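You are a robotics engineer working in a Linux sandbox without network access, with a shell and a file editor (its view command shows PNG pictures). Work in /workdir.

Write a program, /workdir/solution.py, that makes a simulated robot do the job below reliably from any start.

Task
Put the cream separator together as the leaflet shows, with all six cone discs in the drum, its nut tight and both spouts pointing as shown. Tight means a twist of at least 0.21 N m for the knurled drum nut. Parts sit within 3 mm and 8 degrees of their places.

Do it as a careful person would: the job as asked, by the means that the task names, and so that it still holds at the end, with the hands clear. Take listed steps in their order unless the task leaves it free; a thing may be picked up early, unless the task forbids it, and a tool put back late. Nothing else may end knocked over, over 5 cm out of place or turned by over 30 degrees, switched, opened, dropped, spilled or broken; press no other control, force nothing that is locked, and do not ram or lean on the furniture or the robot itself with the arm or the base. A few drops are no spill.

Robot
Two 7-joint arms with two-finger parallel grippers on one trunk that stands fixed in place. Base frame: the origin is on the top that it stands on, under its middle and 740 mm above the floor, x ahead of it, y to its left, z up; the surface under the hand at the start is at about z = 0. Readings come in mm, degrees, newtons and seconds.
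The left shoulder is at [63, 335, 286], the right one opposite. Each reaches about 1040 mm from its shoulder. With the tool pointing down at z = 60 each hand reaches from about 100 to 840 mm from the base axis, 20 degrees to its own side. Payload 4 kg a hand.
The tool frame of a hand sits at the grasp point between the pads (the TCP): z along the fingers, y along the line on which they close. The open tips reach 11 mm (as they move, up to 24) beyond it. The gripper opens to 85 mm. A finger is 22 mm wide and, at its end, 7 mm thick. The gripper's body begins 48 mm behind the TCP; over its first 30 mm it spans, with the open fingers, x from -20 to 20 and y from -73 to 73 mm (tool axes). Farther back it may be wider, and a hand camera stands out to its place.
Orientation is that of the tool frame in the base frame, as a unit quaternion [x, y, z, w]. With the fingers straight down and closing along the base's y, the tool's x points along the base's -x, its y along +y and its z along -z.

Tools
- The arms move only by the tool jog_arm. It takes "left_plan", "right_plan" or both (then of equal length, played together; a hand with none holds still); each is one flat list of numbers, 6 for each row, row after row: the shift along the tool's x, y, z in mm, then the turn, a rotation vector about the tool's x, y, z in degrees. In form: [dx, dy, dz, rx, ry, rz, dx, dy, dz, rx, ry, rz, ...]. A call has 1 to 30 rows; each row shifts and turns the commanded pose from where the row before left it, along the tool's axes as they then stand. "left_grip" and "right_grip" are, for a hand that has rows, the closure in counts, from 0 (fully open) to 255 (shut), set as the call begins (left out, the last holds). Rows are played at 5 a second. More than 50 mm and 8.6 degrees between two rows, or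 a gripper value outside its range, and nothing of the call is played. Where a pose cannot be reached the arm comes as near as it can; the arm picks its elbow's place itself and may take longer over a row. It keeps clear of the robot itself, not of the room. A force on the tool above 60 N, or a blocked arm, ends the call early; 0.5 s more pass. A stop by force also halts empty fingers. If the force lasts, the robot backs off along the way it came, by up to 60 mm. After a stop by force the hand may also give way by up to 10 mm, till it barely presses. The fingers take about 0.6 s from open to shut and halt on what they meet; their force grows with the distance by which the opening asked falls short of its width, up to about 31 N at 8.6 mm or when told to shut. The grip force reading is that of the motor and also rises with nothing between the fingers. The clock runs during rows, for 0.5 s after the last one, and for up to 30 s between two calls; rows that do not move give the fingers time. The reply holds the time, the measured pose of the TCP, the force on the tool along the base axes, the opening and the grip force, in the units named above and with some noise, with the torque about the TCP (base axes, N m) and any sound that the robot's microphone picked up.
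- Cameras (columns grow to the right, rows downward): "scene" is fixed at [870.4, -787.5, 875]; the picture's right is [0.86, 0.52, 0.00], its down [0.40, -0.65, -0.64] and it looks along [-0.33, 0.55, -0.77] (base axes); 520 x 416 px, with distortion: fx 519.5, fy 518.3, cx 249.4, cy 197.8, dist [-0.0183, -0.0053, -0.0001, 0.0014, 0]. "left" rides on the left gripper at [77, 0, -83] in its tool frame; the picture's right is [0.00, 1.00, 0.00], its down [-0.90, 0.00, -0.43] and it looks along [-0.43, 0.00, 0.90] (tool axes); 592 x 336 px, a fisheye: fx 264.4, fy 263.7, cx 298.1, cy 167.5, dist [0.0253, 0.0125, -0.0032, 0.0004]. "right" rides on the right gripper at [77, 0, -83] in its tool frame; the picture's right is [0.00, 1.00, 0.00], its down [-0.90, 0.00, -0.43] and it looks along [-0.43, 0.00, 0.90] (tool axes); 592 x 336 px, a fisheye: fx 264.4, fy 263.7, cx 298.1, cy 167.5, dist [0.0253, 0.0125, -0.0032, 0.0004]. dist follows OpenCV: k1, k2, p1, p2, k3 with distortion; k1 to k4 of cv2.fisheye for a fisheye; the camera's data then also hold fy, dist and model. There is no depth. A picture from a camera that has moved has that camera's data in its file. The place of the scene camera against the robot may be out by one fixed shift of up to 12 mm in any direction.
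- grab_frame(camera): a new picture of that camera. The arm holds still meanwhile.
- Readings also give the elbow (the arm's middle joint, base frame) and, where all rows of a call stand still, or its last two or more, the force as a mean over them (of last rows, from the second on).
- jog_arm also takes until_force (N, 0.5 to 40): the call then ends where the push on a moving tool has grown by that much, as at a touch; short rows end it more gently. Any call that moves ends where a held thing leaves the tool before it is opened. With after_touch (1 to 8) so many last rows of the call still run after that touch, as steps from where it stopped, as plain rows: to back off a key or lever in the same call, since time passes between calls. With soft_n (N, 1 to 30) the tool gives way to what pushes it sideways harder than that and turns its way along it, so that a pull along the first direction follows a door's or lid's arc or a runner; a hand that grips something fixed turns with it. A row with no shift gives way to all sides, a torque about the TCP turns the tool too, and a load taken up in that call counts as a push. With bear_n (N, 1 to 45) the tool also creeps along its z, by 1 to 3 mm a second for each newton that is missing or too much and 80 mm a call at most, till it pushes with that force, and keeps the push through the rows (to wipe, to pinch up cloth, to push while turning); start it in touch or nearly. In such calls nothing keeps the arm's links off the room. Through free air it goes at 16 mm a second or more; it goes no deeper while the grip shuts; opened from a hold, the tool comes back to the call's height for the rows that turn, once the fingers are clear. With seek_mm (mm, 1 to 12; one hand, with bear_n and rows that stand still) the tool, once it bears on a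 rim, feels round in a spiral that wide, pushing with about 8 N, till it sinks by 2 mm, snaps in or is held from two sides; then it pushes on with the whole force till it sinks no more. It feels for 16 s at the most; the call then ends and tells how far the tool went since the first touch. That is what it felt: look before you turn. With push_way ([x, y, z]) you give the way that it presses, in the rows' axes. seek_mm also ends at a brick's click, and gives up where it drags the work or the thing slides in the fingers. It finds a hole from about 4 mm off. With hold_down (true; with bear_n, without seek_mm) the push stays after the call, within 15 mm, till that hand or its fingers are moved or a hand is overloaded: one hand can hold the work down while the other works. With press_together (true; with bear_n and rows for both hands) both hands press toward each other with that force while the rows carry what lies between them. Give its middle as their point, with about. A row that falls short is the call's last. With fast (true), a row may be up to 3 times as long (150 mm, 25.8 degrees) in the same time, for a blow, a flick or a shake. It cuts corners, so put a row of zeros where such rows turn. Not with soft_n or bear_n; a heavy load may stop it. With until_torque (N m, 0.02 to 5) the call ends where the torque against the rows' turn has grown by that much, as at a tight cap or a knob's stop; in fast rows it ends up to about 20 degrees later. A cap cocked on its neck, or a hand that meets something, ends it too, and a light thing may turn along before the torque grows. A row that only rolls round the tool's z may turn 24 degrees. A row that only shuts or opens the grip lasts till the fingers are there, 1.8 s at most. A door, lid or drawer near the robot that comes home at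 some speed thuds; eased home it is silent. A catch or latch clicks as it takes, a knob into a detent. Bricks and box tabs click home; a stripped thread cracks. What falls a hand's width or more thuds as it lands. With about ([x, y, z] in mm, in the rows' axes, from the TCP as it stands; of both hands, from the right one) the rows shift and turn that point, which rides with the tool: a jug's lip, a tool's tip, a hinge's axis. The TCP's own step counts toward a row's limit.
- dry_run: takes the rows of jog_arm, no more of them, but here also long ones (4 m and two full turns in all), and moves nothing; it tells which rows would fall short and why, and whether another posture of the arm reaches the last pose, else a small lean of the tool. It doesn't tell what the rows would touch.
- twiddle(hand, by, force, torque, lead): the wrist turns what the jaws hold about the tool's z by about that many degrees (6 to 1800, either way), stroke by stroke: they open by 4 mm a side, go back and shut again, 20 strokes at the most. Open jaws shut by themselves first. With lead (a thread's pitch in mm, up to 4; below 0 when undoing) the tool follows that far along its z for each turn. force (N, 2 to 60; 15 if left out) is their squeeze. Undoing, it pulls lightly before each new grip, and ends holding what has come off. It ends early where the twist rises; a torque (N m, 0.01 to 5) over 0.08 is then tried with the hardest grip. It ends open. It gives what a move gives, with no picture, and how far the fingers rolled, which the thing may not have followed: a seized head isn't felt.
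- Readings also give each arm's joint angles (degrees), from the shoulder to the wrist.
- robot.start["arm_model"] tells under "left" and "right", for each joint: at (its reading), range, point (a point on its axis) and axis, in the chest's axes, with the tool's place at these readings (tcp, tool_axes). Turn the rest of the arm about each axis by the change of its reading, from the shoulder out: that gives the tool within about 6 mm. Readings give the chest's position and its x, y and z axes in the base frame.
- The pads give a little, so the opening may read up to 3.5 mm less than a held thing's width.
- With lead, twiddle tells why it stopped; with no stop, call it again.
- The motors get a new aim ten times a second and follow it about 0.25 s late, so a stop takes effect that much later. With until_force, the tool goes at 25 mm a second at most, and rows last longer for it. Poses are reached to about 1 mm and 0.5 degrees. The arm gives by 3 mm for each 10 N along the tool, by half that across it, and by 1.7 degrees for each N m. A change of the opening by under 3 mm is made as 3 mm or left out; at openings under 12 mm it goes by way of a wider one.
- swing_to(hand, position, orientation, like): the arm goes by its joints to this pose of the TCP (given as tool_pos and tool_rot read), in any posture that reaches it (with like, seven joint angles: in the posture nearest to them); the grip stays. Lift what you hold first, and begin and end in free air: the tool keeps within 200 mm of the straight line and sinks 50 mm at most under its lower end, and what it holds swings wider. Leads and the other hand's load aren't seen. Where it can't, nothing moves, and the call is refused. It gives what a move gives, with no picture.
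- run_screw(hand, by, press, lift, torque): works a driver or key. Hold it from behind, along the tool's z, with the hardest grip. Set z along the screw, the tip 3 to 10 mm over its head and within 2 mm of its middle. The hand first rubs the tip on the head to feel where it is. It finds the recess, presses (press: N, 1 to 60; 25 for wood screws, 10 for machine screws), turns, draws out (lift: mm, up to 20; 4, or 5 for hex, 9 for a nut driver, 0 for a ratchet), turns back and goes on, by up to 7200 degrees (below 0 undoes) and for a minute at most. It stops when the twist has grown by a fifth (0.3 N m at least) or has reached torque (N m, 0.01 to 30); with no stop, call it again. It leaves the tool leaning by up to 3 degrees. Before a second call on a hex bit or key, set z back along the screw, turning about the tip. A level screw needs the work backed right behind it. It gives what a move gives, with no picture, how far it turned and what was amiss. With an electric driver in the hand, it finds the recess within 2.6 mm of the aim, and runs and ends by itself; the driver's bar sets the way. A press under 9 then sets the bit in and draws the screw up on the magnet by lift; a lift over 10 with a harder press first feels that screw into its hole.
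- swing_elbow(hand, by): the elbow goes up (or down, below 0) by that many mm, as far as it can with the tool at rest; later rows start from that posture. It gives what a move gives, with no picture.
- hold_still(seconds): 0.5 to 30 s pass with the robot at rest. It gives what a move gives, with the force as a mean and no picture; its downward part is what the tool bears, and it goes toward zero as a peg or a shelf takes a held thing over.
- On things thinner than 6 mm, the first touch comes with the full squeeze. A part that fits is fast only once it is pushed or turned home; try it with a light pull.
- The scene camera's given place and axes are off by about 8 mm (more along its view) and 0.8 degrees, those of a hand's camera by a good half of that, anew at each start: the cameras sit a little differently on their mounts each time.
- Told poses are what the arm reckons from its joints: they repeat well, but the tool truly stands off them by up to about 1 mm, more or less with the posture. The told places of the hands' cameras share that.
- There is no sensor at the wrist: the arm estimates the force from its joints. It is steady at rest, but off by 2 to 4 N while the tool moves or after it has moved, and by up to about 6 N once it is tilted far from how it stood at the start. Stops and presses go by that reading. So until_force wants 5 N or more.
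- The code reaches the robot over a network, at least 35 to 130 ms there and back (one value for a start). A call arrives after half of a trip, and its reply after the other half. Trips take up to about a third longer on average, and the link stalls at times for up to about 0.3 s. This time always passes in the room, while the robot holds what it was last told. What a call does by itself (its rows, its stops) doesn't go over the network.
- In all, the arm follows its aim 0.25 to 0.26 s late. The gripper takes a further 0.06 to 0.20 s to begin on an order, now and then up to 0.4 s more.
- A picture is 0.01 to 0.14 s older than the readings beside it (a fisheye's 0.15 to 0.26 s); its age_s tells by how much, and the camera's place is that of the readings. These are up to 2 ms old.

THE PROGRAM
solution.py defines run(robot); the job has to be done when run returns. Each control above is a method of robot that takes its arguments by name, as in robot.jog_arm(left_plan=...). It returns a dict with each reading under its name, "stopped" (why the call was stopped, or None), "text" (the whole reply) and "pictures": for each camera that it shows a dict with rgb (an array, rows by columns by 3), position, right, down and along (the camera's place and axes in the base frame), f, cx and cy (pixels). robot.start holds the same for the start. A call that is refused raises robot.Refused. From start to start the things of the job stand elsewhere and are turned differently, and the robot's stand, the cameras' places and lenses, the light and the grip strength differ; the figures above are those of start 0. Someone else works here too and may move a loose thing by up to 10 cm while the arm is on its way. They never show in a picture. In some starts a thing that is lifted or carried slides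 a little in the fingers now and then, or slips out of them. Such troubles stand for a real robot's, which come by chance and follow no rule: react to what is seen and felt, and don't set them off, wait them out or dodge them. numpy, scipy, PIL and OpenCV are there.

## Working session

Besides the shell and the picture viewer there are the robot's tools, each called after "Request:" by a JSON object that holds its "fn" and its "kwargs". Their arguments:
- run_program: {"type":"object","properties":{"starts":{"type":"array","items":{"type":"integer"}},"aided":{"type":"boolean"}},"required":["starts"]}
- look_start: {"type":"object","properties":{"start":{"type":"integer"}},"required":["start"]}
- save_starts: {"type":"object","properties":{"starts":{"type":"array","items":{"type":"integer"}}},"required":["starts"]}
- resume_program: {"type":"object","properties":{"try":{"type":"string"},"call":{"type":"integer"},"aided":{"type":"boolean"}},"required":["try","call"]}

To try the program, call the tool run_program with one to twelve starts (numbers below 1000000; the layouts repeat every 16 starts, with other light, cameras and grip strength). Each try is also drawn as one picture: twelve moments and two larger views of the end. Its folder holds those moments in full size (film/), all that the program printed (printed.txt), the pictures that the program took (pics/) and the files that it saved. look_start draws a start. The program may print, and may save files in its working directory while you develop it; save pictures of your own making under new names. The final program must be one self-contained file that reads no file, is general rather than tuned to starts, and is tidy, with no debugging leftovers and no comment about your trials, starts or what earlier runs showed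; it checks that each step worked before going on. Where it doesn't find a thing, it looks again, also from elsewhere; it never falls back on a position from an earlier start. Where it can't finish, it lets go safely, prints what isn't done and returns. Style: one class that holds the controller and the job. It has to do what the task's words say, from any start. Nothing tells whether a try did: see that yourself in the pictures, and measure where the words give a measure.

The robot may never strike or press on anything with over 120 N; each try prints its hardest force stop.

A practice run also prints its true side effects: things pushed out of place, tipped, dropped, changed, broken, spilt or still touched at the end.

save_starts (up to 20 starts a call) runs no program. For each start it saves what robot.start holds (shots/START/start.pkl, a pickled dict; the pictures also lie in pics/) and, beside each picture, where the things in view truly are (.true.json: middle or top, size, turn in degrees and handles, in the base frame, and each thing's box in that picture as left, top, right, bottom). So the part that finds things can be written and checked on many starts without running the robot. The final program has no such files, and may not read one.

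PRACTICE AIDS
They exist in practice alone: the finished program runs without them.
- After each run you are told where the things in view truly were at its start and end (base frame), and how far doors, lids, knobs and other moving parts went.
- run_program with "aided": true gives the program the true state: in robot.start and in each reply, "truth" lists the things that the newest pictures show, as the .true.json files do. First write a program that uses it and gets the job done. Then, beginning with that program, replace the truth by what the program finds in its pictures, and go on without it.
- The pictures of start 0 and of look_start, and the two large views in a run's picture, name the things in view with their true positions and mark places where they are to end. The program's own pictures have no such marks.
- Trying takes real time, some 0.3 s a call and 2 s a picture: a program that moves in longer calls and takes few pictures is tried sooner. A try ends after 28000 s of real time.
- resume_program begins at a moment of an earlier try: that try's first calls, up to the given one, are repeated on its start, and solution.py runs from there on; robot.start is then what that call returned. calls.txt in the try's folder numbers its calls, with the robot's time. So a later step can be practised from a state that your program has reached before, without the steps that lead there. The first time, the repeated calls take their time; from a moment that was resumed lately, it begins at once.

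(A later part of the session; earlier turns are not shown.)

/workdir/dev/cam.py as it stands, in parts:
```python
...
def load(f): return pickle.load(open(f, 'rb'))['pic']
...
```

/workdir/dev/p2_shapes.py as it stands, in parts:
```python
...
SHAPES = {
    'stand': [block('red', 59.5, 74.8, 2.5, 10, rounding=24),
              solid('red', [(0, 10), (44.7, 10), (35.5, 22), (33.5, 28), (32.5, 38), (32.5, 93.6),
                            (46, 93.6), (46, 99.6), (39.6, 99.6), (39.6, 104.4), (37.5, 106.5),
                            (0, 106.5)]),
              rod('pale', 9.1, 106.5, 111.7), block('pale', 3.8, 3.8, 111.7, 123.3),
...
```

Request:
{"fn": "run_program", "kwargs": {"starts": [64,65,66,67,69,70,76,79], "aided": true}}

```text
start 64: the program ran to its end; ended at 473 s after 303 calls; force stops 0; side effects: cs drum was dropped, not set down; cs cream was dropped, not set down; cs hood was dropped, not set down; cs chamber was dropped, not set down; picture: runs/039_start64/film.png
truly, at the start (base frame, mm): separator stand middle [526.0, -179.0, 62.0], turned 91.0 degrees; crank middle [452.0, 44.0, 21.0], turned 87.0 degrees; drum bottom middle [411.0, -549.0, 42.0], turned 146.0 degrees; sealing ring middle [500.0, -405.0, 24.0], turned 91.0 degrees; cone disc middle [661.0, -488.0, 29.0], turned 91.0 degrees; cone disc middle [660.0, -403.0, 29.0], turned 91.0 degrees; cone disc middle [659.0, -318.0, 29.0], turned 91.0 degrees; cone disc middle [581.0, -489.0, 29.0], turned 91.0 degrees; cone disc middle [580.0, -404.0, 29.0], turned 91.0 degrees; cone disc middle [579.0, -319.0, 29.0], turned 91.0 degrees; drum hood middle [676.0, -172.0, 25.0], turned 36.0 degrees; skim milk spout middle [662.0, 62.0, 44.0], turned 37.0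 degrees; cream spout middle [558.0, 73.0, 31.0], turned 137.0 degrees; float chamber middle [665.0, 268.0, 31.0], turned 156.0 degrees; float middle [494.0, -491.0, 24.0], turned 74.0 degrees; milk tank middle [460.0, 302.0, 51.0], turned -130.0 degrees
truly, at the end (base frame, mm): separator stand middle [526.0, -179.0, 62.0], turned 91.0 degrees; crank middle [576.0, -82.0, 11.0], turned 112.0 degrees; drum bottom middle [487.0, -309.0, 52.0], turned 174.0 degrees; sealing ring middle [537.0, -352.0, 12.0], turned 15.0 degrees; cone disc middle [661.0, -488.0, 29.0], turned 91.0 degrees; cone disc middle [660.0, -403.0, 29.0], turned 91.0 degrees; cone disc middle [659.0, -318.0, 29.0], turned 91.0 degrees; cone disc middle [526.0, -252.0, 28.0], turned -123.0 degrees; cone disc middle [542.0, -267.0, 20.0], turned 122.0 degrees; cone disc middle [537.0, -274.0, 16.0], turned 36.0 degrees; drum hood middle [741.0, -179.0, 25.0], turned 26.0 degrees; skim milk spout middle [651.0, 38.0, 44.0], turned 38.0 degrees; cream spout middle [543.0, -21.0, 36.0], turned 126.0 degrees; float chamber middle [643.0, -164.0, 44.0], turned 2.0 degrees; float middle [547.0, -345.0, 24.0], turned -25.0 degrees; milk tank middle [486.0, 195.0, 53.0], turned -152.0 degrees
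0 fitted; finished ; t 473.1 []

start 65: the program ran to its end; ended at 414 s after 273 calls; force stops 0; side effects: cs hood on the floor; picture: runs/039_start65/film.png
truly, at the start (base frame, mm): separator stand middle [550.0, -74.0, 62.0], turned 89.0 degrees; crank middle [422.0, 150.0, 21.0], turned 90.0 degrees; drum bottom middle [558.0, -480.0, 42.0], turned -127.0 degrees; sealing ring middle [523.0, -315.0, 24.0], turned 90.0 degrees; cone disc middle [683.0, -401.0, 29.0], turned 90.0 degrees; cone disc middle [683.0, -316.0, 29.0], turned 90.0 degrees; cone disc middle [684.0, -231.0, 29.0], turned 90.0 degrees; cone disc middle [603.0, -400.0, 29.0], turned 90.0 degrees; cone disc middle [603.0, -315.0, 29.0], turned 90.0 degrees; cone disc middle [604.0, -230.0, 29.0], turned 90.0 degrees; drum hood middle [696.0, -22.0, 25.0], turned 45.0 degrees; skim milk spout middle [631.0, 178.0, 44.0], turned 40.0 degrees; cream spout middle [526.0, 184.0, 31.0], turned 140.0 degrees; float chamber middle [601.0, 351.0, 31.0], turned -105.0 degrees; float middle [415.0, -364.0, 24.0], turned -144.0 degrees; milk tank middle [367.0, 368.0, 50.0], turned 2.0 degrees
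truly, at the end (base frame, mm): separator stand middle [550.0, -74.0, 62.0], turned 89.0 degrees; crank middle [465.0, 124.0, 21.0], turned 91.0 degrees; drum bottom middle [556.0, -402.0, 52.0], turned -115.0 degrees; sealing ring middle [532.0, -238.0, 12.0], turned 113.0 degrees; cone disc middle [683.0, -401.0, 29.0], turned 90.0 degrees; cone disc middle [683.0, -316.0, 29.0], turned 90.0 degrees; cone disc middle [684.0, -231.0, 29.0], turned 90.0 degrees; cone disc middle [598.0, -400.0, 35.0], turned 73.0 degrees; cone disc middle [549.0, -112.0, 115.0], turned -63.0 degrees; cone disc middle [571.0, -158.0, 13.0], turned -63.0 degrees; drum hood middle [1441.0, 203.0, -715.0], turned 15.0 degrees; skim milk spout middle [634.0, -12.0, 34.0], turned 14.0 degrees; cream spout middle [469.0, 14.0, 21.0], turned -74.0 degrees; float chamber middle [590.0, 221.0, 31.0], turned -118.0 degrees; float middle [430.0, -333.0, 24.0], turned -141.0 degrees; milk tank middle [546.0, 56.0, 56.0], turned 20.0 degrees
0 fitted; finished ; t 413.5 []

start 66: the program ran to its end; ended at 485 s after 298 calls; force stops 0; side effects: cs hood was dropped, not set down; cs chamber was dropped, not set down; cs cream was dropped, not set down; cs tank was dropped, not set down; picture: runs/039_start66/film.png
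truly, at the start (base frame, mm): separator stand middle [520.0, -175.0, 62.0], turned 90.0 degrees; crank middle [421.0, 56.0, 21.0], turned 80.0 degrees; drum bottom middle [496.0, -570.0, 44.0], turned -130.0 degrees; sealing ring middle [505.0, -420.0, 24.0], turned 90.0 degrees; cone disc middle [665.0, -505.0, 29.0], turned 90.0 degrees; cone disc middle [665.0, -420.0, 29.0], turned 90.0 degrees; cone disc middle [665.0, -335.0, 29.0], turned 90.0 degrees; cone disc middle [585.0, -505.0, 29.0], turned 90.0 degrees; cone disc middle [585.0, -420.0, 29.0], turned 90.0 degrees; cone disc middle [585.0, -335.0, 29.0], turned 90.0 degrees; drum hood middle [422.0, -446.0, 35.0], turned 23.0 degrees; skim milk spout middle [632.0, 48.0, 44.0], turned 30.0 degrees; cream spout middle [529.0, 72.0, 31.0], turned 130.0 degrees; float chamber middle [700.0, 283.0, 27.0], turned 91.0 degrees; float middle [588.0, -604.0, 14.0], turned 74.0 degrees; milk tank middle [483.0, 271.0, 53.0], turned 172.0 degrees
truly, at the end (base frame, mm): separator stand middle [520.0, -175.0, 62.0], turned 90.0 degrees; crank middle [452.0, 31.0, 21.0], turned 83.0 degrees; drum bottom middle [501.0, -286.0, 24.0], turned 144.0 degrees; sealing ring middle [538.0, -269.0, 21.0], turned -174.0 degrees; cone disc middle [665.0, -505.0, 29.0], turned 90.0 degrees; cone disc middle [665.0, -420.0, 29.0], turned 90.0 degrees; cone disc middle [665.0, -335.0, 29.0], turned 90.0 degrees; cone disc middle [534.0, -278.0, 11.0], turned -130.0 degrees; cone disc middle [520.0, -189.0, 115.0], turned 111.0 degrees; cone disc middle [572.0, -289.0, 19.0], turned 90.0 degrees; drum hood middle [389.0, -270.0, 26.0], turned 126.0 degrees; skim milk spout middle [642.0, 64.0, 44.0], turned 50.0 degrees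; cream spout middle [256.0, 40.0, 21.0], turned 172.0 degrees; float chamber middle [557.0, -3.0, 31.0], turned -142.0 degrees; float middle [544.0, -338.0, 24.0], turned 116.0 degrees; milk tank middle [403.0, -42.0, 59.0], turned 126.0 degrees
0 fitted; finished ; t 484.8 []

start 67: the program ran to its end; ended at 467 s after 289 calls; force stops 0; side effects: none; picture: runs/039_start67/film.png
truly, at the start (base frame, mm): separator stand middle [511.0, -180.0, 62.0], turned 89.0 degrees; crank middle [442.0, 52.0, 21.0], turned 101.0 degrees; drum bottom middle [668.0, -244.0, 42.0], turned -31.0 degrees; sealing ring middle [520.0, -403.0, 24.0], turned 88.0 degrees; cone disc middle [677.0, -494.0, 29.0], turned 88.0 degrees; cone disc middle [680.0, -409.0, 29.0], turned 88.0 degrees; cone disc middle [683.0, -324.0, 29.0], turned 88.0 degrees; cone disc middle [597.0, -491.0, 29.0], turned 88.0 degrees; cone disc middle [600.0, -406.0, 29.0], turned 88.0 degrees; cone disc middle [603.0, -321.0, 29.0], turned 88.0 degrees; drum hood middle [523.0, -318.0, 35.0], turned 88.0 degrees; skim milk spout middle [643.0, 118.0, 44.0], turned 51.0 degrees; cream spout middle [538.0, 104.0, 31.0], turned 151.0 degrees; float chamber middle [606.0, 360.0, 27.0], turned 111.0 degrees; float middle [523.0, -599.0, 14.0], turned 124.0 degrees; milk tank middle [430.0, 218.0, 53.0], turned 101.0 degrees
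truly, at the end (base frame, mm): separator stand middle [511.0, -180.0, 62.0], turned 89.0 degrees; crank middle [575.0, -53.0, 11.0], turned 77.0 degrees; drum bottom middle [699.0, -219.0, 20.0], turned -127.0 degrees; sealing ring middle [517.0, -376.0, 22.0], turned 94.0 degrees; cone disc middle [677.0, -494.0, 29.0], turned 88.0 degrees; cone disc middle [680.0, -409.0, 29.0], turned 88.0 degrees; cone disc middle [683.0, -324.0, 29.0], turned 88.0 degrees; cone disc middle [578.0, -265.0, 14.0], turned 154.0 degrees; cone disc middle [527.0, -256.0, 18.0], turned -165.0 degrees; cone disc middle [603.0, -321.0, 36.0], turned 96.0 degrees; drum hood middle [493.0, -338.0, 36.0], turned -93.0 degrees; skim milk spout middle [649.0, -85.0, 37.0], turned -150.0 degrees; cream spout middle [570.0, 194.0, 31.0], turned 145.0 degrees; float chamber middle [522.0, 48.0, 31.0], turned 102.0 degrees; float middle [517.0, -451.0, 24.0], turned 136.0 degrees; milk tank middle [442.0, 145.0, 53.0], turned 93.0 degrees
0 fitted; finished ; t 466.7 []

start 69: the program ran to its end; ended at 525 s after 330 calls; force stops 0; side effects: cs hood was dropped, not set down; cs chamber was dropped, not set down; cs tank was dropped, not set down; cs drum was dropped, not set down; picture: runs/039_start69/film.png
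truly, at the start (base frame, mm): separator stand middle [509.0, -79.0, 62.0], turned 93.0 degrees; crank middle [431.0, 137.0, 21.0], turned 92.0 degrees; drum bottom middle [401.0, -429.0, 52.0], turned 8.0 degrees; sealing ring middle [505.0, -320.0, 24.0], turned 90.0 degrees; cone disc middle [665.0, -405.0, 29.0], turned 90.0 degrees; cone disc middle [665.0, -320.0, 29.0], turned 90.0 degrees; cone disc middle [665.0, -235.0, 29.0], turned 90.0 degrees; cone disc middle [585.0, -405.0, 29.0], turned 90.0 degrees; cone disc middle [585.0, -320.0, 29.0], turned 90.0 degrees; cone disc middle [585.0, -235.0, 29.0], turned 90.0 degrees; drum hood middle [690.0, -108.0, 25.0], turned 127.0 degrees; skim milk spout middle [638.0, 173.0, 44.0], turned 42.0 degrees; cream spout middle [533.0, 175.0, 31.0], turned 142.0 degrees; float chamber middle [632.0, 433.0, 26.0], turned 9.0 degrees; float middle [498.0, -436.0, 24.0], turned 54.0 degrees; milk tank middle [491.0, 398.0, 51.0], turned 5.0 degrees
truly, at the end (base frame, mm): separator stand middle [509.0, -79.0, 62.0], turned 93.0 degrees; crank middle [457.0, 113.0, 21.0], turned 94.0 degrees; drum bottom middle [494.0, -251.0, 52.0], turned 31.0 degrees; sealing ring middle [526.0, -317.0, 23.0], turned -49.0 degrees; cone disc middle [665.0, -405.0, 29.0], turned 90.0 degrees; cone disc middle [665.0, -320.0, 29.0], turned 90.0 degrees; cone disc middle [665.0, -235.0, 29.0], turned 90.0 degrees; cone disc middle [522.0, -205.0, 18.0], turned 17.0 degrees; cone disc middle [556.0, -162.0, 15.0], turned 151.0 degrees; cone disc middle [572.0, -218.0, 32.0], turned 83.0 degrees; drum hood middle [713.0, -127.0, 26.0], turned 95.0 degrees; skim milk spout middle [653.0, 82.0, 41.0], turned 73.0 degrees; cream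 spout middle [493.0, 26.0, 40.0], turned 75.0 degrees; float chamber middle [618.0, 1.0, 33.0], turned -66.0 degrees; float middle [510.0, -165.0, 21.0], turned 83.0 degrees; milk tank middle [392.0, 14.0, 59.0], turned -20.0 degrees
0 fitted; finished ; t 525.1 []

start 70: the program ran to its end; ended at 529 s after 302 calls; force stops 0; side effects: none; picture: runs/039_start70/film.png
truly, at the start (base frame, mm): separator stand middle [523.0, -171.0, 62.0], turned 81.0 degrees; crank middle [425.0, 33.0, 21.0], turned 92.0 degrees; drum bottom middle [484.0, -522.0, 52.0], turned -19.0 degrees; sealing ring middle [508.0, -421.0, 24.0], turned 91.0 degrees; cone disc middle [670.0, -502.0, 29.0], turned 91.0 degrees; cone disc middle [668.0, -417.0, 29.0], turned 91.0 degrees; cone disc middle [666.0, -332.0, 29.0], turned 91.0 degrees; cone disc middle [590.0, -504.0, 29.0], turned 91.0 degrees; cone disc middle [588.0, -419.0, 29.0], turned 91.0 degrees; cone disc middle [586.0, -334.0, 29.0], turned 91.0 degrees; drum hood middle [561.0, -638.0, 25.0], turned 35.0 degrees; skim milk spout middle [632.0, 70.0, 44.0], turned 42.0 degrees; cream spout middle [527.0, 71.0, 31.0], turned 142.0 degrees; float chamber middle [647.0, 316.0, 27.0], turned 11.0 degrees; float middle [388.0, -141.0, 14.0], turned 142.0 degrees; milk tank middle [396.0, 271.0, 53.0], turned -57.0 degrees
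truly, at the end (base frame, mm): separator stand middle [598.0, -181.0, 62.0], turned 82.0 degrees; crank middle [504.0, -20.0, 17.0], turned 85.0 degrees; drum bottom middle [442.0, -125.0, 20.0], turned 69.0 degrees; sealing ring middle [511.0, -354.0, 12.0], turned 100.0 degrees; cone disc middle [670.0, -502.0, 29.0], turned 91.0 degrees; cone disc middle [668.0, -417.0, 29.0], turned 91.0 degrees; cone disc middle [666.0, -332.0, 29.0], turned 91.0 degrees; cone disc middle [568.0, -361.0, 23.0], turned -53.0 degrees; cone disc middle [559.0, -402.0, 18.0], turned 154.0 degrees; cone disc middle [502.0, -158.0, 8.0], turned -36.0 degrees; drum hood middle [521.0, -334.0, 37.0], turned 49.0 degrees; skim milk spout middle [617.0, 43.0, 44.0], turned 43.0 degrees; cream spout middle [551.0, 19.0, 36.0], turned 162.0 degrees; float chamber middle [620.0, 208.0, 31.0], turned 5.0 degrees; float middle [387.0, -142.0, 14.0], turned 143.0 degrees; milk tank middle [460.0, 64.0, 53.0], turned -79.0 degrees
0 fitted; finished ; t 528.9 []

start 76: the program ran to its end; ended at 433 s after 277 calls; force stops 0; side effects: cs skim on the floor; picture: runs/039_start76/film.png
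truly, at the start (base frame, mm): separator stand middle [529.0, 26.0, 62.0], turned 86.0 degrees; crank middle [430.0, 251.0, 21.0], turned 90.0 degrees; drum bottom middle [574.0, -398.0, 42.0], turned -52.0 degrees; sealing ring middle [505.0, -220.0, 24.0], turned 90.0 degrees; cone disc middle [665.0, -305.0, 29.0], turned 90.0 degrees; cone disc middle [665.0, -220.0, 29.0], turned 90.0 degrees; cone disc middle [665.0, -135.0, 29.0], turned 90.0 degrees; cone disc middle [585.0, -305.0, 29.0], turned 90.0 degrees; cone disc middle [585.0, -220.0, 29.0], turned 90.0 degrees; cone disc middle [585.0, -135.0, 29.0], turned 90.0 degrees; drum hood middle [364.0, 94.0, 25.0], turned 24.0 degrees; skim milk spout middle [639.0, 279.0, 44.0], turned 40.0 degrees; cream spout middle [534.0, 285.0, 31.0], turned 140.0 degrees; float chamber middle [680.0, 491.0, 28.0], turned -143.0 degrees; float middle [455.0, -382.0, 14.0], turned 14.0 degrees; milk tank middle [477.0, 480.0, 53.0], turned 8.0 degrees
truly, at the end (base frame, mm): separator stand middle [529.0, 26.0, 62.0], turned 86.0 degrees; crank middle [556.0, 127.0, 11.0], turned 152.0 degrees; drum bottom middle [553.0, -265.0, 53.0], turned -30.0 degrees; sealing ring middle [518.0, -104.0, 12.0], turned 44.0 degrees; cone disc middle [665.0, -305.0, 29.0], turned 90.0 degrees; cone disc middle [665.0, -220.0, 29.0], turned 90.0 degrees; cone disc middle [665.0, -135.0, 29.0], turned 90.0 degrees; cone disc middle [586.0, -306.0, 30.0], turned 90.0 degrees; cone disc middle [585.0, -220.0, 29.0], turned 90.0 degrees; cone disc middle [585.0, -135.0, 29.0], turned 82.0 degrees; drum hood middle [455.0, 115.0, 25.0], turned -26.0 degrees; cream spout middle [491.0, 126.0, 35.0], turned -13.0 degrees; float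 chamber middle [652.0, 196.0, 31.0], turned 106.0 degrees; float middle [580.0, -70.0, 20.0], turned -162.0 degrees; milk tank middle [489.0, 341.0, 53.0], turned -14.0 degrees; tap rod middle [447.0, -47.0, 8.0], turned -93.0 degrees
0 fitted; finished ; t 432.8 []

start 79: the program ran to its end; ended at 475 s after 281 calls; force stops 0; side effects: cs seal on the floor; picture: runs/039_start79/film.png
truly, at the start (base frame, mm): separator stand middle [530.0, -77.0, 62.0], turned 91.0 degrees; crank middle [442.0, 132.0, 21.0], turned 91.0 degrees; drum bottom middle [680.0, -448.0, 42.0], turned -178.0 degrees; sealing ring middle [509.0, -300.0, 24.0], turned 93.0 degrees; cone disc middle [673.0, -377.0, 29.0], turned 93.0 degrees; cone disc middle [669.0, -292.0, 29.0], turned 93.0 degrees; cone disc middle [665.0, -207.0, 29.0], turned 93.0 degrees; cone disc middle [593.0, -381.0, 29.0], turned 93.0 degrees; cone disc middle [589.0, -296.0, 29.0], turned 93.0 degrees; cone disc middle [585.0, -211.0, 29.0], turned 93.0 degrees; drum hood middle [505.0, -215.0, 35.0], turned 93.0 degrees; skim milk spout middle [650.0, 165.0, 44.0], turned 41.0 degrees; cream spout middle [545.0, 168.0, 31.0], turned 141.0 degrees; float chamber middle [650.0, 352.0, 31.0], turned 23.0 degrees; float middle [357.0, 18.0, 14.0], turned -101.0 degrees; milk tank middle [487.0, 412.0, 48.0], turned -103.0 degrees
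truly, at the end (base frame, mm): separator stand middle [530.0, -77.0, 62.0], turned 91.0 degrees; crank middle [473.0, 109.0, 21.0], turned 93.0 degrees; drum bottom middle [558.0, -223.0, 30.0], turned 170.0 degrees; cone disc middle [673.0, -377.0, 29.0], turned 93.0 degrees; cone disc middle [669.0, -293.0, 29.0], turned 95.0 degrees; cone disc middle [665.0, -207.0, 29.0], turned 92.0 degrees; cone disc middle [593.0, -381.0, 29.0], turned 93.0 degrees; cone disc middle [589.0, -296.0, 29.0], turned 93.0 degrees; cone disc middle [586.0, -213.0, 30.0], turned 91.0 degrees; drum hood middle [503.0, -218.0, 35.0], turned 89.0 degrees; skim milk spout middle [650.0, 155.0, 44.0], turned 51.0 degrees; cream spout middle [479.0, 40.0, 25.0], turned -38.0 degrees; float chamber middle [584.0, 50.0, 32.0], turned 34.0 degrees; float middle [404.0, -35.0, 14.0], turned -100.0 degrees; milk tank middle [498.0, 329.0, 53.0], turned -115.0 degrees; tap rod middle [440.0, -199.0, 57.0], turned 94.0 degrees
0 fitted; finished ; t 475.0 []
```

```bash
cd /workdir/runs; grep "^DROP" 039_start*/log.txt | sed 's/039_start//; s/.log.txt:DROP//; s/\.0\([],]\)/\1/g; s/  */ /g; s/\. / /g; s/\.\]/]/' | sort -s -k2,3 | cut -c1-150; grep -h "^skip\|^trouble" 039_start*/log.txt | sort | uniq -c
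```

```text
64 cone disc from [ 547 -242 147] n 116 122 [([537, -276, 17], 35, 25, [-4, 39])]
64 cone disc from [ 550 -282 143] n 134 140 [([543, -268, 21], 116, 38, [-6, 47])]
64 cone disc from [ 533 -227 190] n 152 158 [([527, -253, 28], -123, 126, [-4, 60])]
65 cone disc from [ 568 -134 158] n 102 108 [([571, -158, 13], -63, 147, [-10, 37])]
65 cone disc from [ 558 -118 188] n 121 127 [([549, -112, 115], -63, 180, [107, 123])]
66 cone disc from [ 563 -286 132] n 123 129 [([564, -288, 19], 96, 3, [10, 28])]
66 cone disc from [ 519 -187 211] n 140 146 [([520, -189, 115], 111, 0, [107, 123])]
66 cone disc from [ 527 -222 194] n 159 165 [([534, -278, 11], -130, 166, [-3, 25])]
67 cone disc from [ 604 -321 68] n 109 115 [([603, -321, 36], 96, 41, [12, 61])]
67 cone disc from [ 535 -253 165] n 128 134 [([528, -257, 18], -159, 146, [-6, 43])]
67 cone disc from [ 542 -303 150] n 145 151 [([578, -265, 14], 154, 177, [5, 24])]
69 cone disc from [ 573 -211 95] n 135 141 [([572, -218, 32], 83, 52, [3, 62])]
69 cone disc from [ 541 -188 142] n 154 160 [([541, -159, 16], 144, 22, [-4, 37])]
69 cone disc from [ 519 -124 193] n 171 177 [([520, -198, 18], 20, 0, [10, 26])]
70 cone disc from [ 576 -310 100] n 113 119 [([491, -182, 8], -4, 0, [0, 16])]
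70 cone disc from [ 570 -352 97] n 130 136 [([557, -384, 18], 168, 180, [10, 26])]
70 cone disc from [ 545 -291 158] n 149 155 [([562, -345, 25], -59, 127, [-5, 54])]
76 cone disc from [ 586 -135 70] n 107 113 [([585, -135, 29], 82, 0, [21, 37])]
64 crank from [525 -92 111] n 41 49 [([576, -81, 11], 112, 90, [0, 22])]
65 crank from [481 90 83] n 40 48 [([465, 124, 21], 91, 90, [10, 32])]
66 crank from [465 -8 82] n 59 67 [([452, 31, 21], 83, 90, [10, 32])]
67 crank from [507 -58 95] n 41 49 [([574, -46, 11], 76, 90, [0, 22])]
69 crank from [477 81 65] n 72 78 [([459, 113, 21], 95, 90, [10, 32])]
70 crank from [499 -41 118] n 51 57 [([504, -20, 17], 86, 99, [0, 33])]
76 crank from [533 131 127] n 41 47 [([555, 130, 11], 155, 90, [0, 22])]
79 crank from [490 77 79] n 56 64 [([473, 108, 21], 93, 90, [10, 32])]
64 cream spout from [545 -56 126] n 225 231 [([548, -19, 36], 130, 9, [5, 67])]
65 cream spout from [538 59 114] n 192 198 [([472, 43, 21], -36, 180, [0, 42])]
66 cream spout from [ 522 -121 162] n 226 226 [([256, 40, 21], 172, 0, [0, 42])]
69 cream spout from [522 16 142] n 246 252 [([486, 28, 40], 66, 90, [-38, 118])]
70 cream spout from [529 19 99] n 221 227 [([520, 46, 38], 130, 15, [-3, 79])]
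76 cream spout from [531 86 162] n 198 204 [([492, 126, 35], -12, 136, [-20, 90])]
79 cream spout from [537 8 145] n 201 207 [([479, 47, 28], -31, 171, [-6, 62])]
64 drum bottom from [ 488 -308 118] n 62 68 [([487, -309, 52], 174, 0, [10, 93])]
65 drum bottom from [ 556 -401 57] n 60 66 [([556, -402, 52], -115, 0, [10, 93])]
66 drum bottom from [ 507 -366 88] n 80 86 [([501, -286, 24], 144, 116, [-30, 79])]
67 drum bottom from [ 604 -223 129] n 61 67 [([699, -219, 20], -127, 108, [-23, 63])]
69 drum bottom from [ 474 -204 125] n 92 98 [([475, -203, 52], 30, 0, [10, 93])]
70 drum bottom from [ 524 -183 145] n 68 74 [([442, -125, 20], 69, 108, [-27, 66])]
76 drum bottom from [ 560 -275 66] n 61 67 [([553, -265, 53], -30, 30, [-1, 107])]
79 drum bottom from [ 561 -160 138] n 76 82 [([558, -223, 30], 170, 108, [-22, 81])]
64 drum hood from [ 627 -179 129] n 169 175 [([741, -179, 25], 26, 0, [0, 49])]
65 drum hood from [672 -33 61] n 144 144 [([1441, 203, -715], 15, 0, [-740, -691])]
66 drum hood from [ 496 -251 167] n 177 183 [([389, -270, 26], 126, 126, [-19, 71])]
67 drum hood from [ 518 -276 129] n 164 170 [([493, -338, 36], -93, 126, [-9, 81])]
69 drum hood from [600 -99 128] n 189 195 [([713, -127, 26], 95, 126, [-19, 71])]
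70 drum hood from [ 535 -334 150] n 167 173 [([520, -333, 37], 48, 6, [9, 66])]
76 drum hood from [440 58 127] n 149 155 [([458, 113, 25], -28, 0, [0, 49])]
64 drum nut from [ 445 -160 128] n 186 192 []
65 drum nut from [ 494 -303 112] n 155 161 []
67 drum nut from [ 501 -222 182] n 181 187 []
69 drum nut from [ 554 -324 122] n 208 214 []
70 drum nut from [ 485 -267 127] n 184 190 []
76 drum nut from [601 -8 128] n 166 172 []
79 drum nut from [ 543 -270 130] n 170 176 []
64 float chamber from [560 -75 175] n 243 249 [([643, -164, 44], 2, 90, [-12, 100])]
65 float chamber from [580 156 122] n 210 216 [([590, 221, 31], -118, 0, [10, 52])]
66 float chamber from [ 546 -115 191] n 238 244 [([557, -3, 31], -142, 180, [10, 52])]
67 float chamber from [552 49 142] n 224 232 [([522, 48, 31], 102, 0, [10, 52])]
69 float chamber from [520 -53 208] n 265 271 [([620, 4, 34], -65, 157, [-9, 77])]
70 float chamber from [618 197 97] n 240 246 [([620, 208, 31], 5, 0, [10, 52])]
76 float chamber from [566 128 176] n 217 223 [([652, 196, 31], 106, 180, [10, 52])]
79 float chamber from [581 98 144] n 220 226 [([584, 50, 32], 34, 16, [0, 65])]
64 float from [ 516 -290 184] n 261 267 [([547, -346, 24], -29, 134, [-6, 53])]
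65 float from [ 444 -303 121] n 228 234 [([430, -333, 24], -141, 0, [10, 38])]
66 float from [ 544 -338 174] n 256 262 [([544, -338, 24], 116, 0, [10, 38])]
67 float from [ 518 -451 113] n 246 252 [([517, -451, 24], 136, 0, [10, 38])]
69 float from [ 508 -158 213] n 284 290 [([510, -165, 21], 83, 24, [-2, 44])]
76 float from [508 -94 194] n 235 241 [([580, -70, 20], -162, 19, [-2, 41])]
79 float from [481 -57 192] n 238 244 [([404, -35, 14], -100, 0, [0, 28])]
64 milk tank from [489 199 86] n 279 285 [([486, 195, 53], -152, 0, [10, 95])]
65 milk tank from [496 51 187] n 247 253 [([546, 56, 56], 20, 22, [-20, 132])]
66 milk tank from [514 -68 197] n 274 280 [([403, -42, 59], 126, 61, [-50, 168])]
67 milk tank from [446 142 81] n 265 271 [([442, 145, 53], 93, 0, [10, 95])]
69 milk tank from [511 -7 216] n 304 310 [([392, 14, 59], -20, 61, [-42, 159])]
70 milk tank from [454 76 129] n 278 284 [([460, 64, 53], -79, 0, [10, 95])]
76 milk tank from [501 254 140] n 253 259 [([489, 341, 53], -14, 0, [10, 95])]
79 milk tank from [496 330 72] n 257 263 [([498, 329, 53], -115, 0, [10, 95])]
64 sealing ring from [ 510 -324 123] n 99 105 [([537, -352, 12], 15, 180, [10, 14])]
65 sealing ring from [ 532 -238 117] n 85 91 [([532, -238, 12], 113, 0, [10, 14])]
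66 sealing ring from [ 517 -220 191] n 105 111 [([524, -248, 24], -140, 154, [6, 41])]
67 sealing ring from [ 519 -377 88] n 92 98 [([519, -376, 22], 96, 21, [9, 34])]
69 sealing ring from [ 506 -274 122] n 118 124 [([527, -315, 22], -51, 159, [6, 38])]
70 sealing ring from [ 513 -353 110] n 94 100 [([512, -353, 12], 102, 0, [10, 14])]
76 sealing ring from [ 518 -103 140] n 88 94 [([516, -103, 12], 39, 0, [10, 14])]
79 sealing ring from [ 512 -265 110] n 103 109 [([512, -265, 38], 89, 23, [23, 54])]
64 skim milk spout from [645 49 73] n 205 211 [([651, 38, 44], 38, 0, [10, 78])]
65 skim milk spout from [589 58 133] n 173 179 [([604, 17, 36], 33, 7, [-8, 80])]
66 skim milk spout from [633 70 73] n 207 213 [([630, 58, 44], 30, 0, [10, 78])]
67 skim milk spout from [548 -93 168] n 201 207 [([648, -80, 38], -156, 162, [-15, 92])]
69 skim milk spout from [607 134 82] n 227 233 [([647, 75, 41], 66, 90, [-38, 121])]
70 skim milk spout from [617 57 74] n 203 209 [([617, 43, 44], 43, 0, [10, 78])]
76 skim milk spout from [588 174 122] n 186 186 [([1755, 868, -706], -156, 180, [-740, -672])]
64 tap from [ 495 -227 211] n 297 303 []
65 tap from [ 474 -189 110] n 267 273 []
66 tap from [ 452 -292 109] n 292 298 []
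67 tap from [ 442 -315 53] n 283 289 []
69 tap from [ 425 -237 115] n 324 330 []
70 tap from [ 453 -294 109] n 296 302 []
76 tap from [484 -50 177] n 271 277 []
79 tap from [ 439 -201 75] n 275 281 []
      5 skip no hand can take the cone disc as it lies
      1 skip no hand can take the drum hood as it lies
      1 skip no hand can take the drum nut as it lies
      1 skip no hand can take the float as it lies
      1 skip the cone disc is no longer where it was
      1 skip the cream spout is no longer where it was
      1 skip the skim milk spout did not come up
```

```bash
cd /workdir/dev
python3 - <<'E'
import glob,pickle
last=None
for f in sorted(glob.glob('/workdir/runs/039_start70/p*.pkl')):
    d=pickle.load(open(f,'rb')); T=[t['centre'] for t in d['truth'] or [] if 'stand' in t['name']]
    if T and T!=last: print(f[-32:],T, d['read'][d['hand']+'_tool_pos']); last=T
E
grep -n "cal \|^-- 0\|^-- 1 \|snap\|DROP crank\|Trying" ../runs/039_start70/log.txt | head -12 | cut -c1-200; grep -h "cal " ../runs/03[357]_start*/log.txt | awk '{print $3}' | sort | uniq -c | head -8; grep -c "" /dev/null; for r in ../runs/03[357]_start*; do echo -n "$(grep -m1 'snap.*survey' $r/log.txt | awk '{print $3}') "; done
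```

```text
s/039_start70/p0004_l_survey.pkl [[523.0, -171.0, 62.0]] [607.9, 78.6, 299.9]
s/039_start70/p0018_r_survey.pkl [[581.0, -180.0, 62.0]] [502.0, -190.9, 194.7]
s/039_start70/p0020_r_survey.pkl [[598.0, -181.0, 62.0]] [502.1, -190.9, 194.5]
13:  cal right 0.29 [3.09 2.5  2.82] [-0.09 -0.12 -0.11] [ 528.4 -184.5   -0. ] z[0. 0.] yaw 82.8 ['T[598.0, -181.0, 62.0] y82.0 t0 z[0.0, 124.0]']
14:  cal left 0.18 [-0.26 -3.   -6.  ] [0.07 0.08 0.02] [ 522.2 -182.8   -0.1] z[0. 0.] yaw 83.4 ['T[598.0, -181.0, 62.0] y82.0 t0 z[0.0, 124.0]']
52:== snap 40 t=145.2 cpu=89 survey
53:-- 0 crank
59:DROP crank from [499. -41. 118.] n 51 57 [([504.0, -20.0, 17.0], 86.0, 99, [0.0, 33.0])]
60:-- 1 drum bottom
      2 0.55
      2 0.56
      2 0.57
      1 0.58
      4 0.59
      5 0.60
      4 0.61
      5 0.62
0
39 48 s.tag 29 47 57 34 29 29 47 29 29 34 29 29 35 29 29 29 35 34 29 43 34 29 29 29 29 29 29 
```

```bash
cd /workdir; ls dev; wc -l dev/p*.py
```

```text
base.py
build.sh
cam.py
e1.py
e10.py
e11.py
e12.py
e13.py
e14.py
e15.py
e16.py
e17.py
e18.py
e19.py
e2.py
e3.py
e4.py
e5.py
e6.py
e7.py
e8.py
e9.py
fitgeo.py
g_crank.py
g_drum.py
g_left.py
g_plinth.py
g_rest.py
g_stand.py
lab.py
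lg.sh
mock.py
mont.py
mount4_l.npy
mount4_r.npy
mounts.pkl
offcal.py
old
ov.py
p1_geom.py
p2_shapes.py
p3_vision.py
p3b_search.py
p4_arm.py
p5_job.py
pc.py
prof.py
pt.py
pv.py
r_all.py
r_res.py
res.sh
sv.py
t1.py
t10.py
t11.py
t12.py
t13.py
t14.py
t15.py
t16.py
t17.py
t2.py
t3.py
t4.py
t5.py
t6.py
t7.py
t8.py
t9.py
world0.pkl
world1.pkl
world11.pkl
world12.pkl
world15.pkl
world2.pkl
world3.pkl
world4.pkl
world5.pkl
world6.pkl
world7.pkl
world9.pkl
wv.py
x_base.py
x_debug.py
  225 dev/p1_geom.py
   78 dev/p2_shapes.py
  177 dev/p3_vision.py
  256 dev/p3b_search.py
   93 dev/p4_arm.py
  755 dev/p5_job.py
    8 dev/pc.py
   35 dev/prof.py
   15 dev/pt.py
   33 dev/pv.py
 1675 total
```

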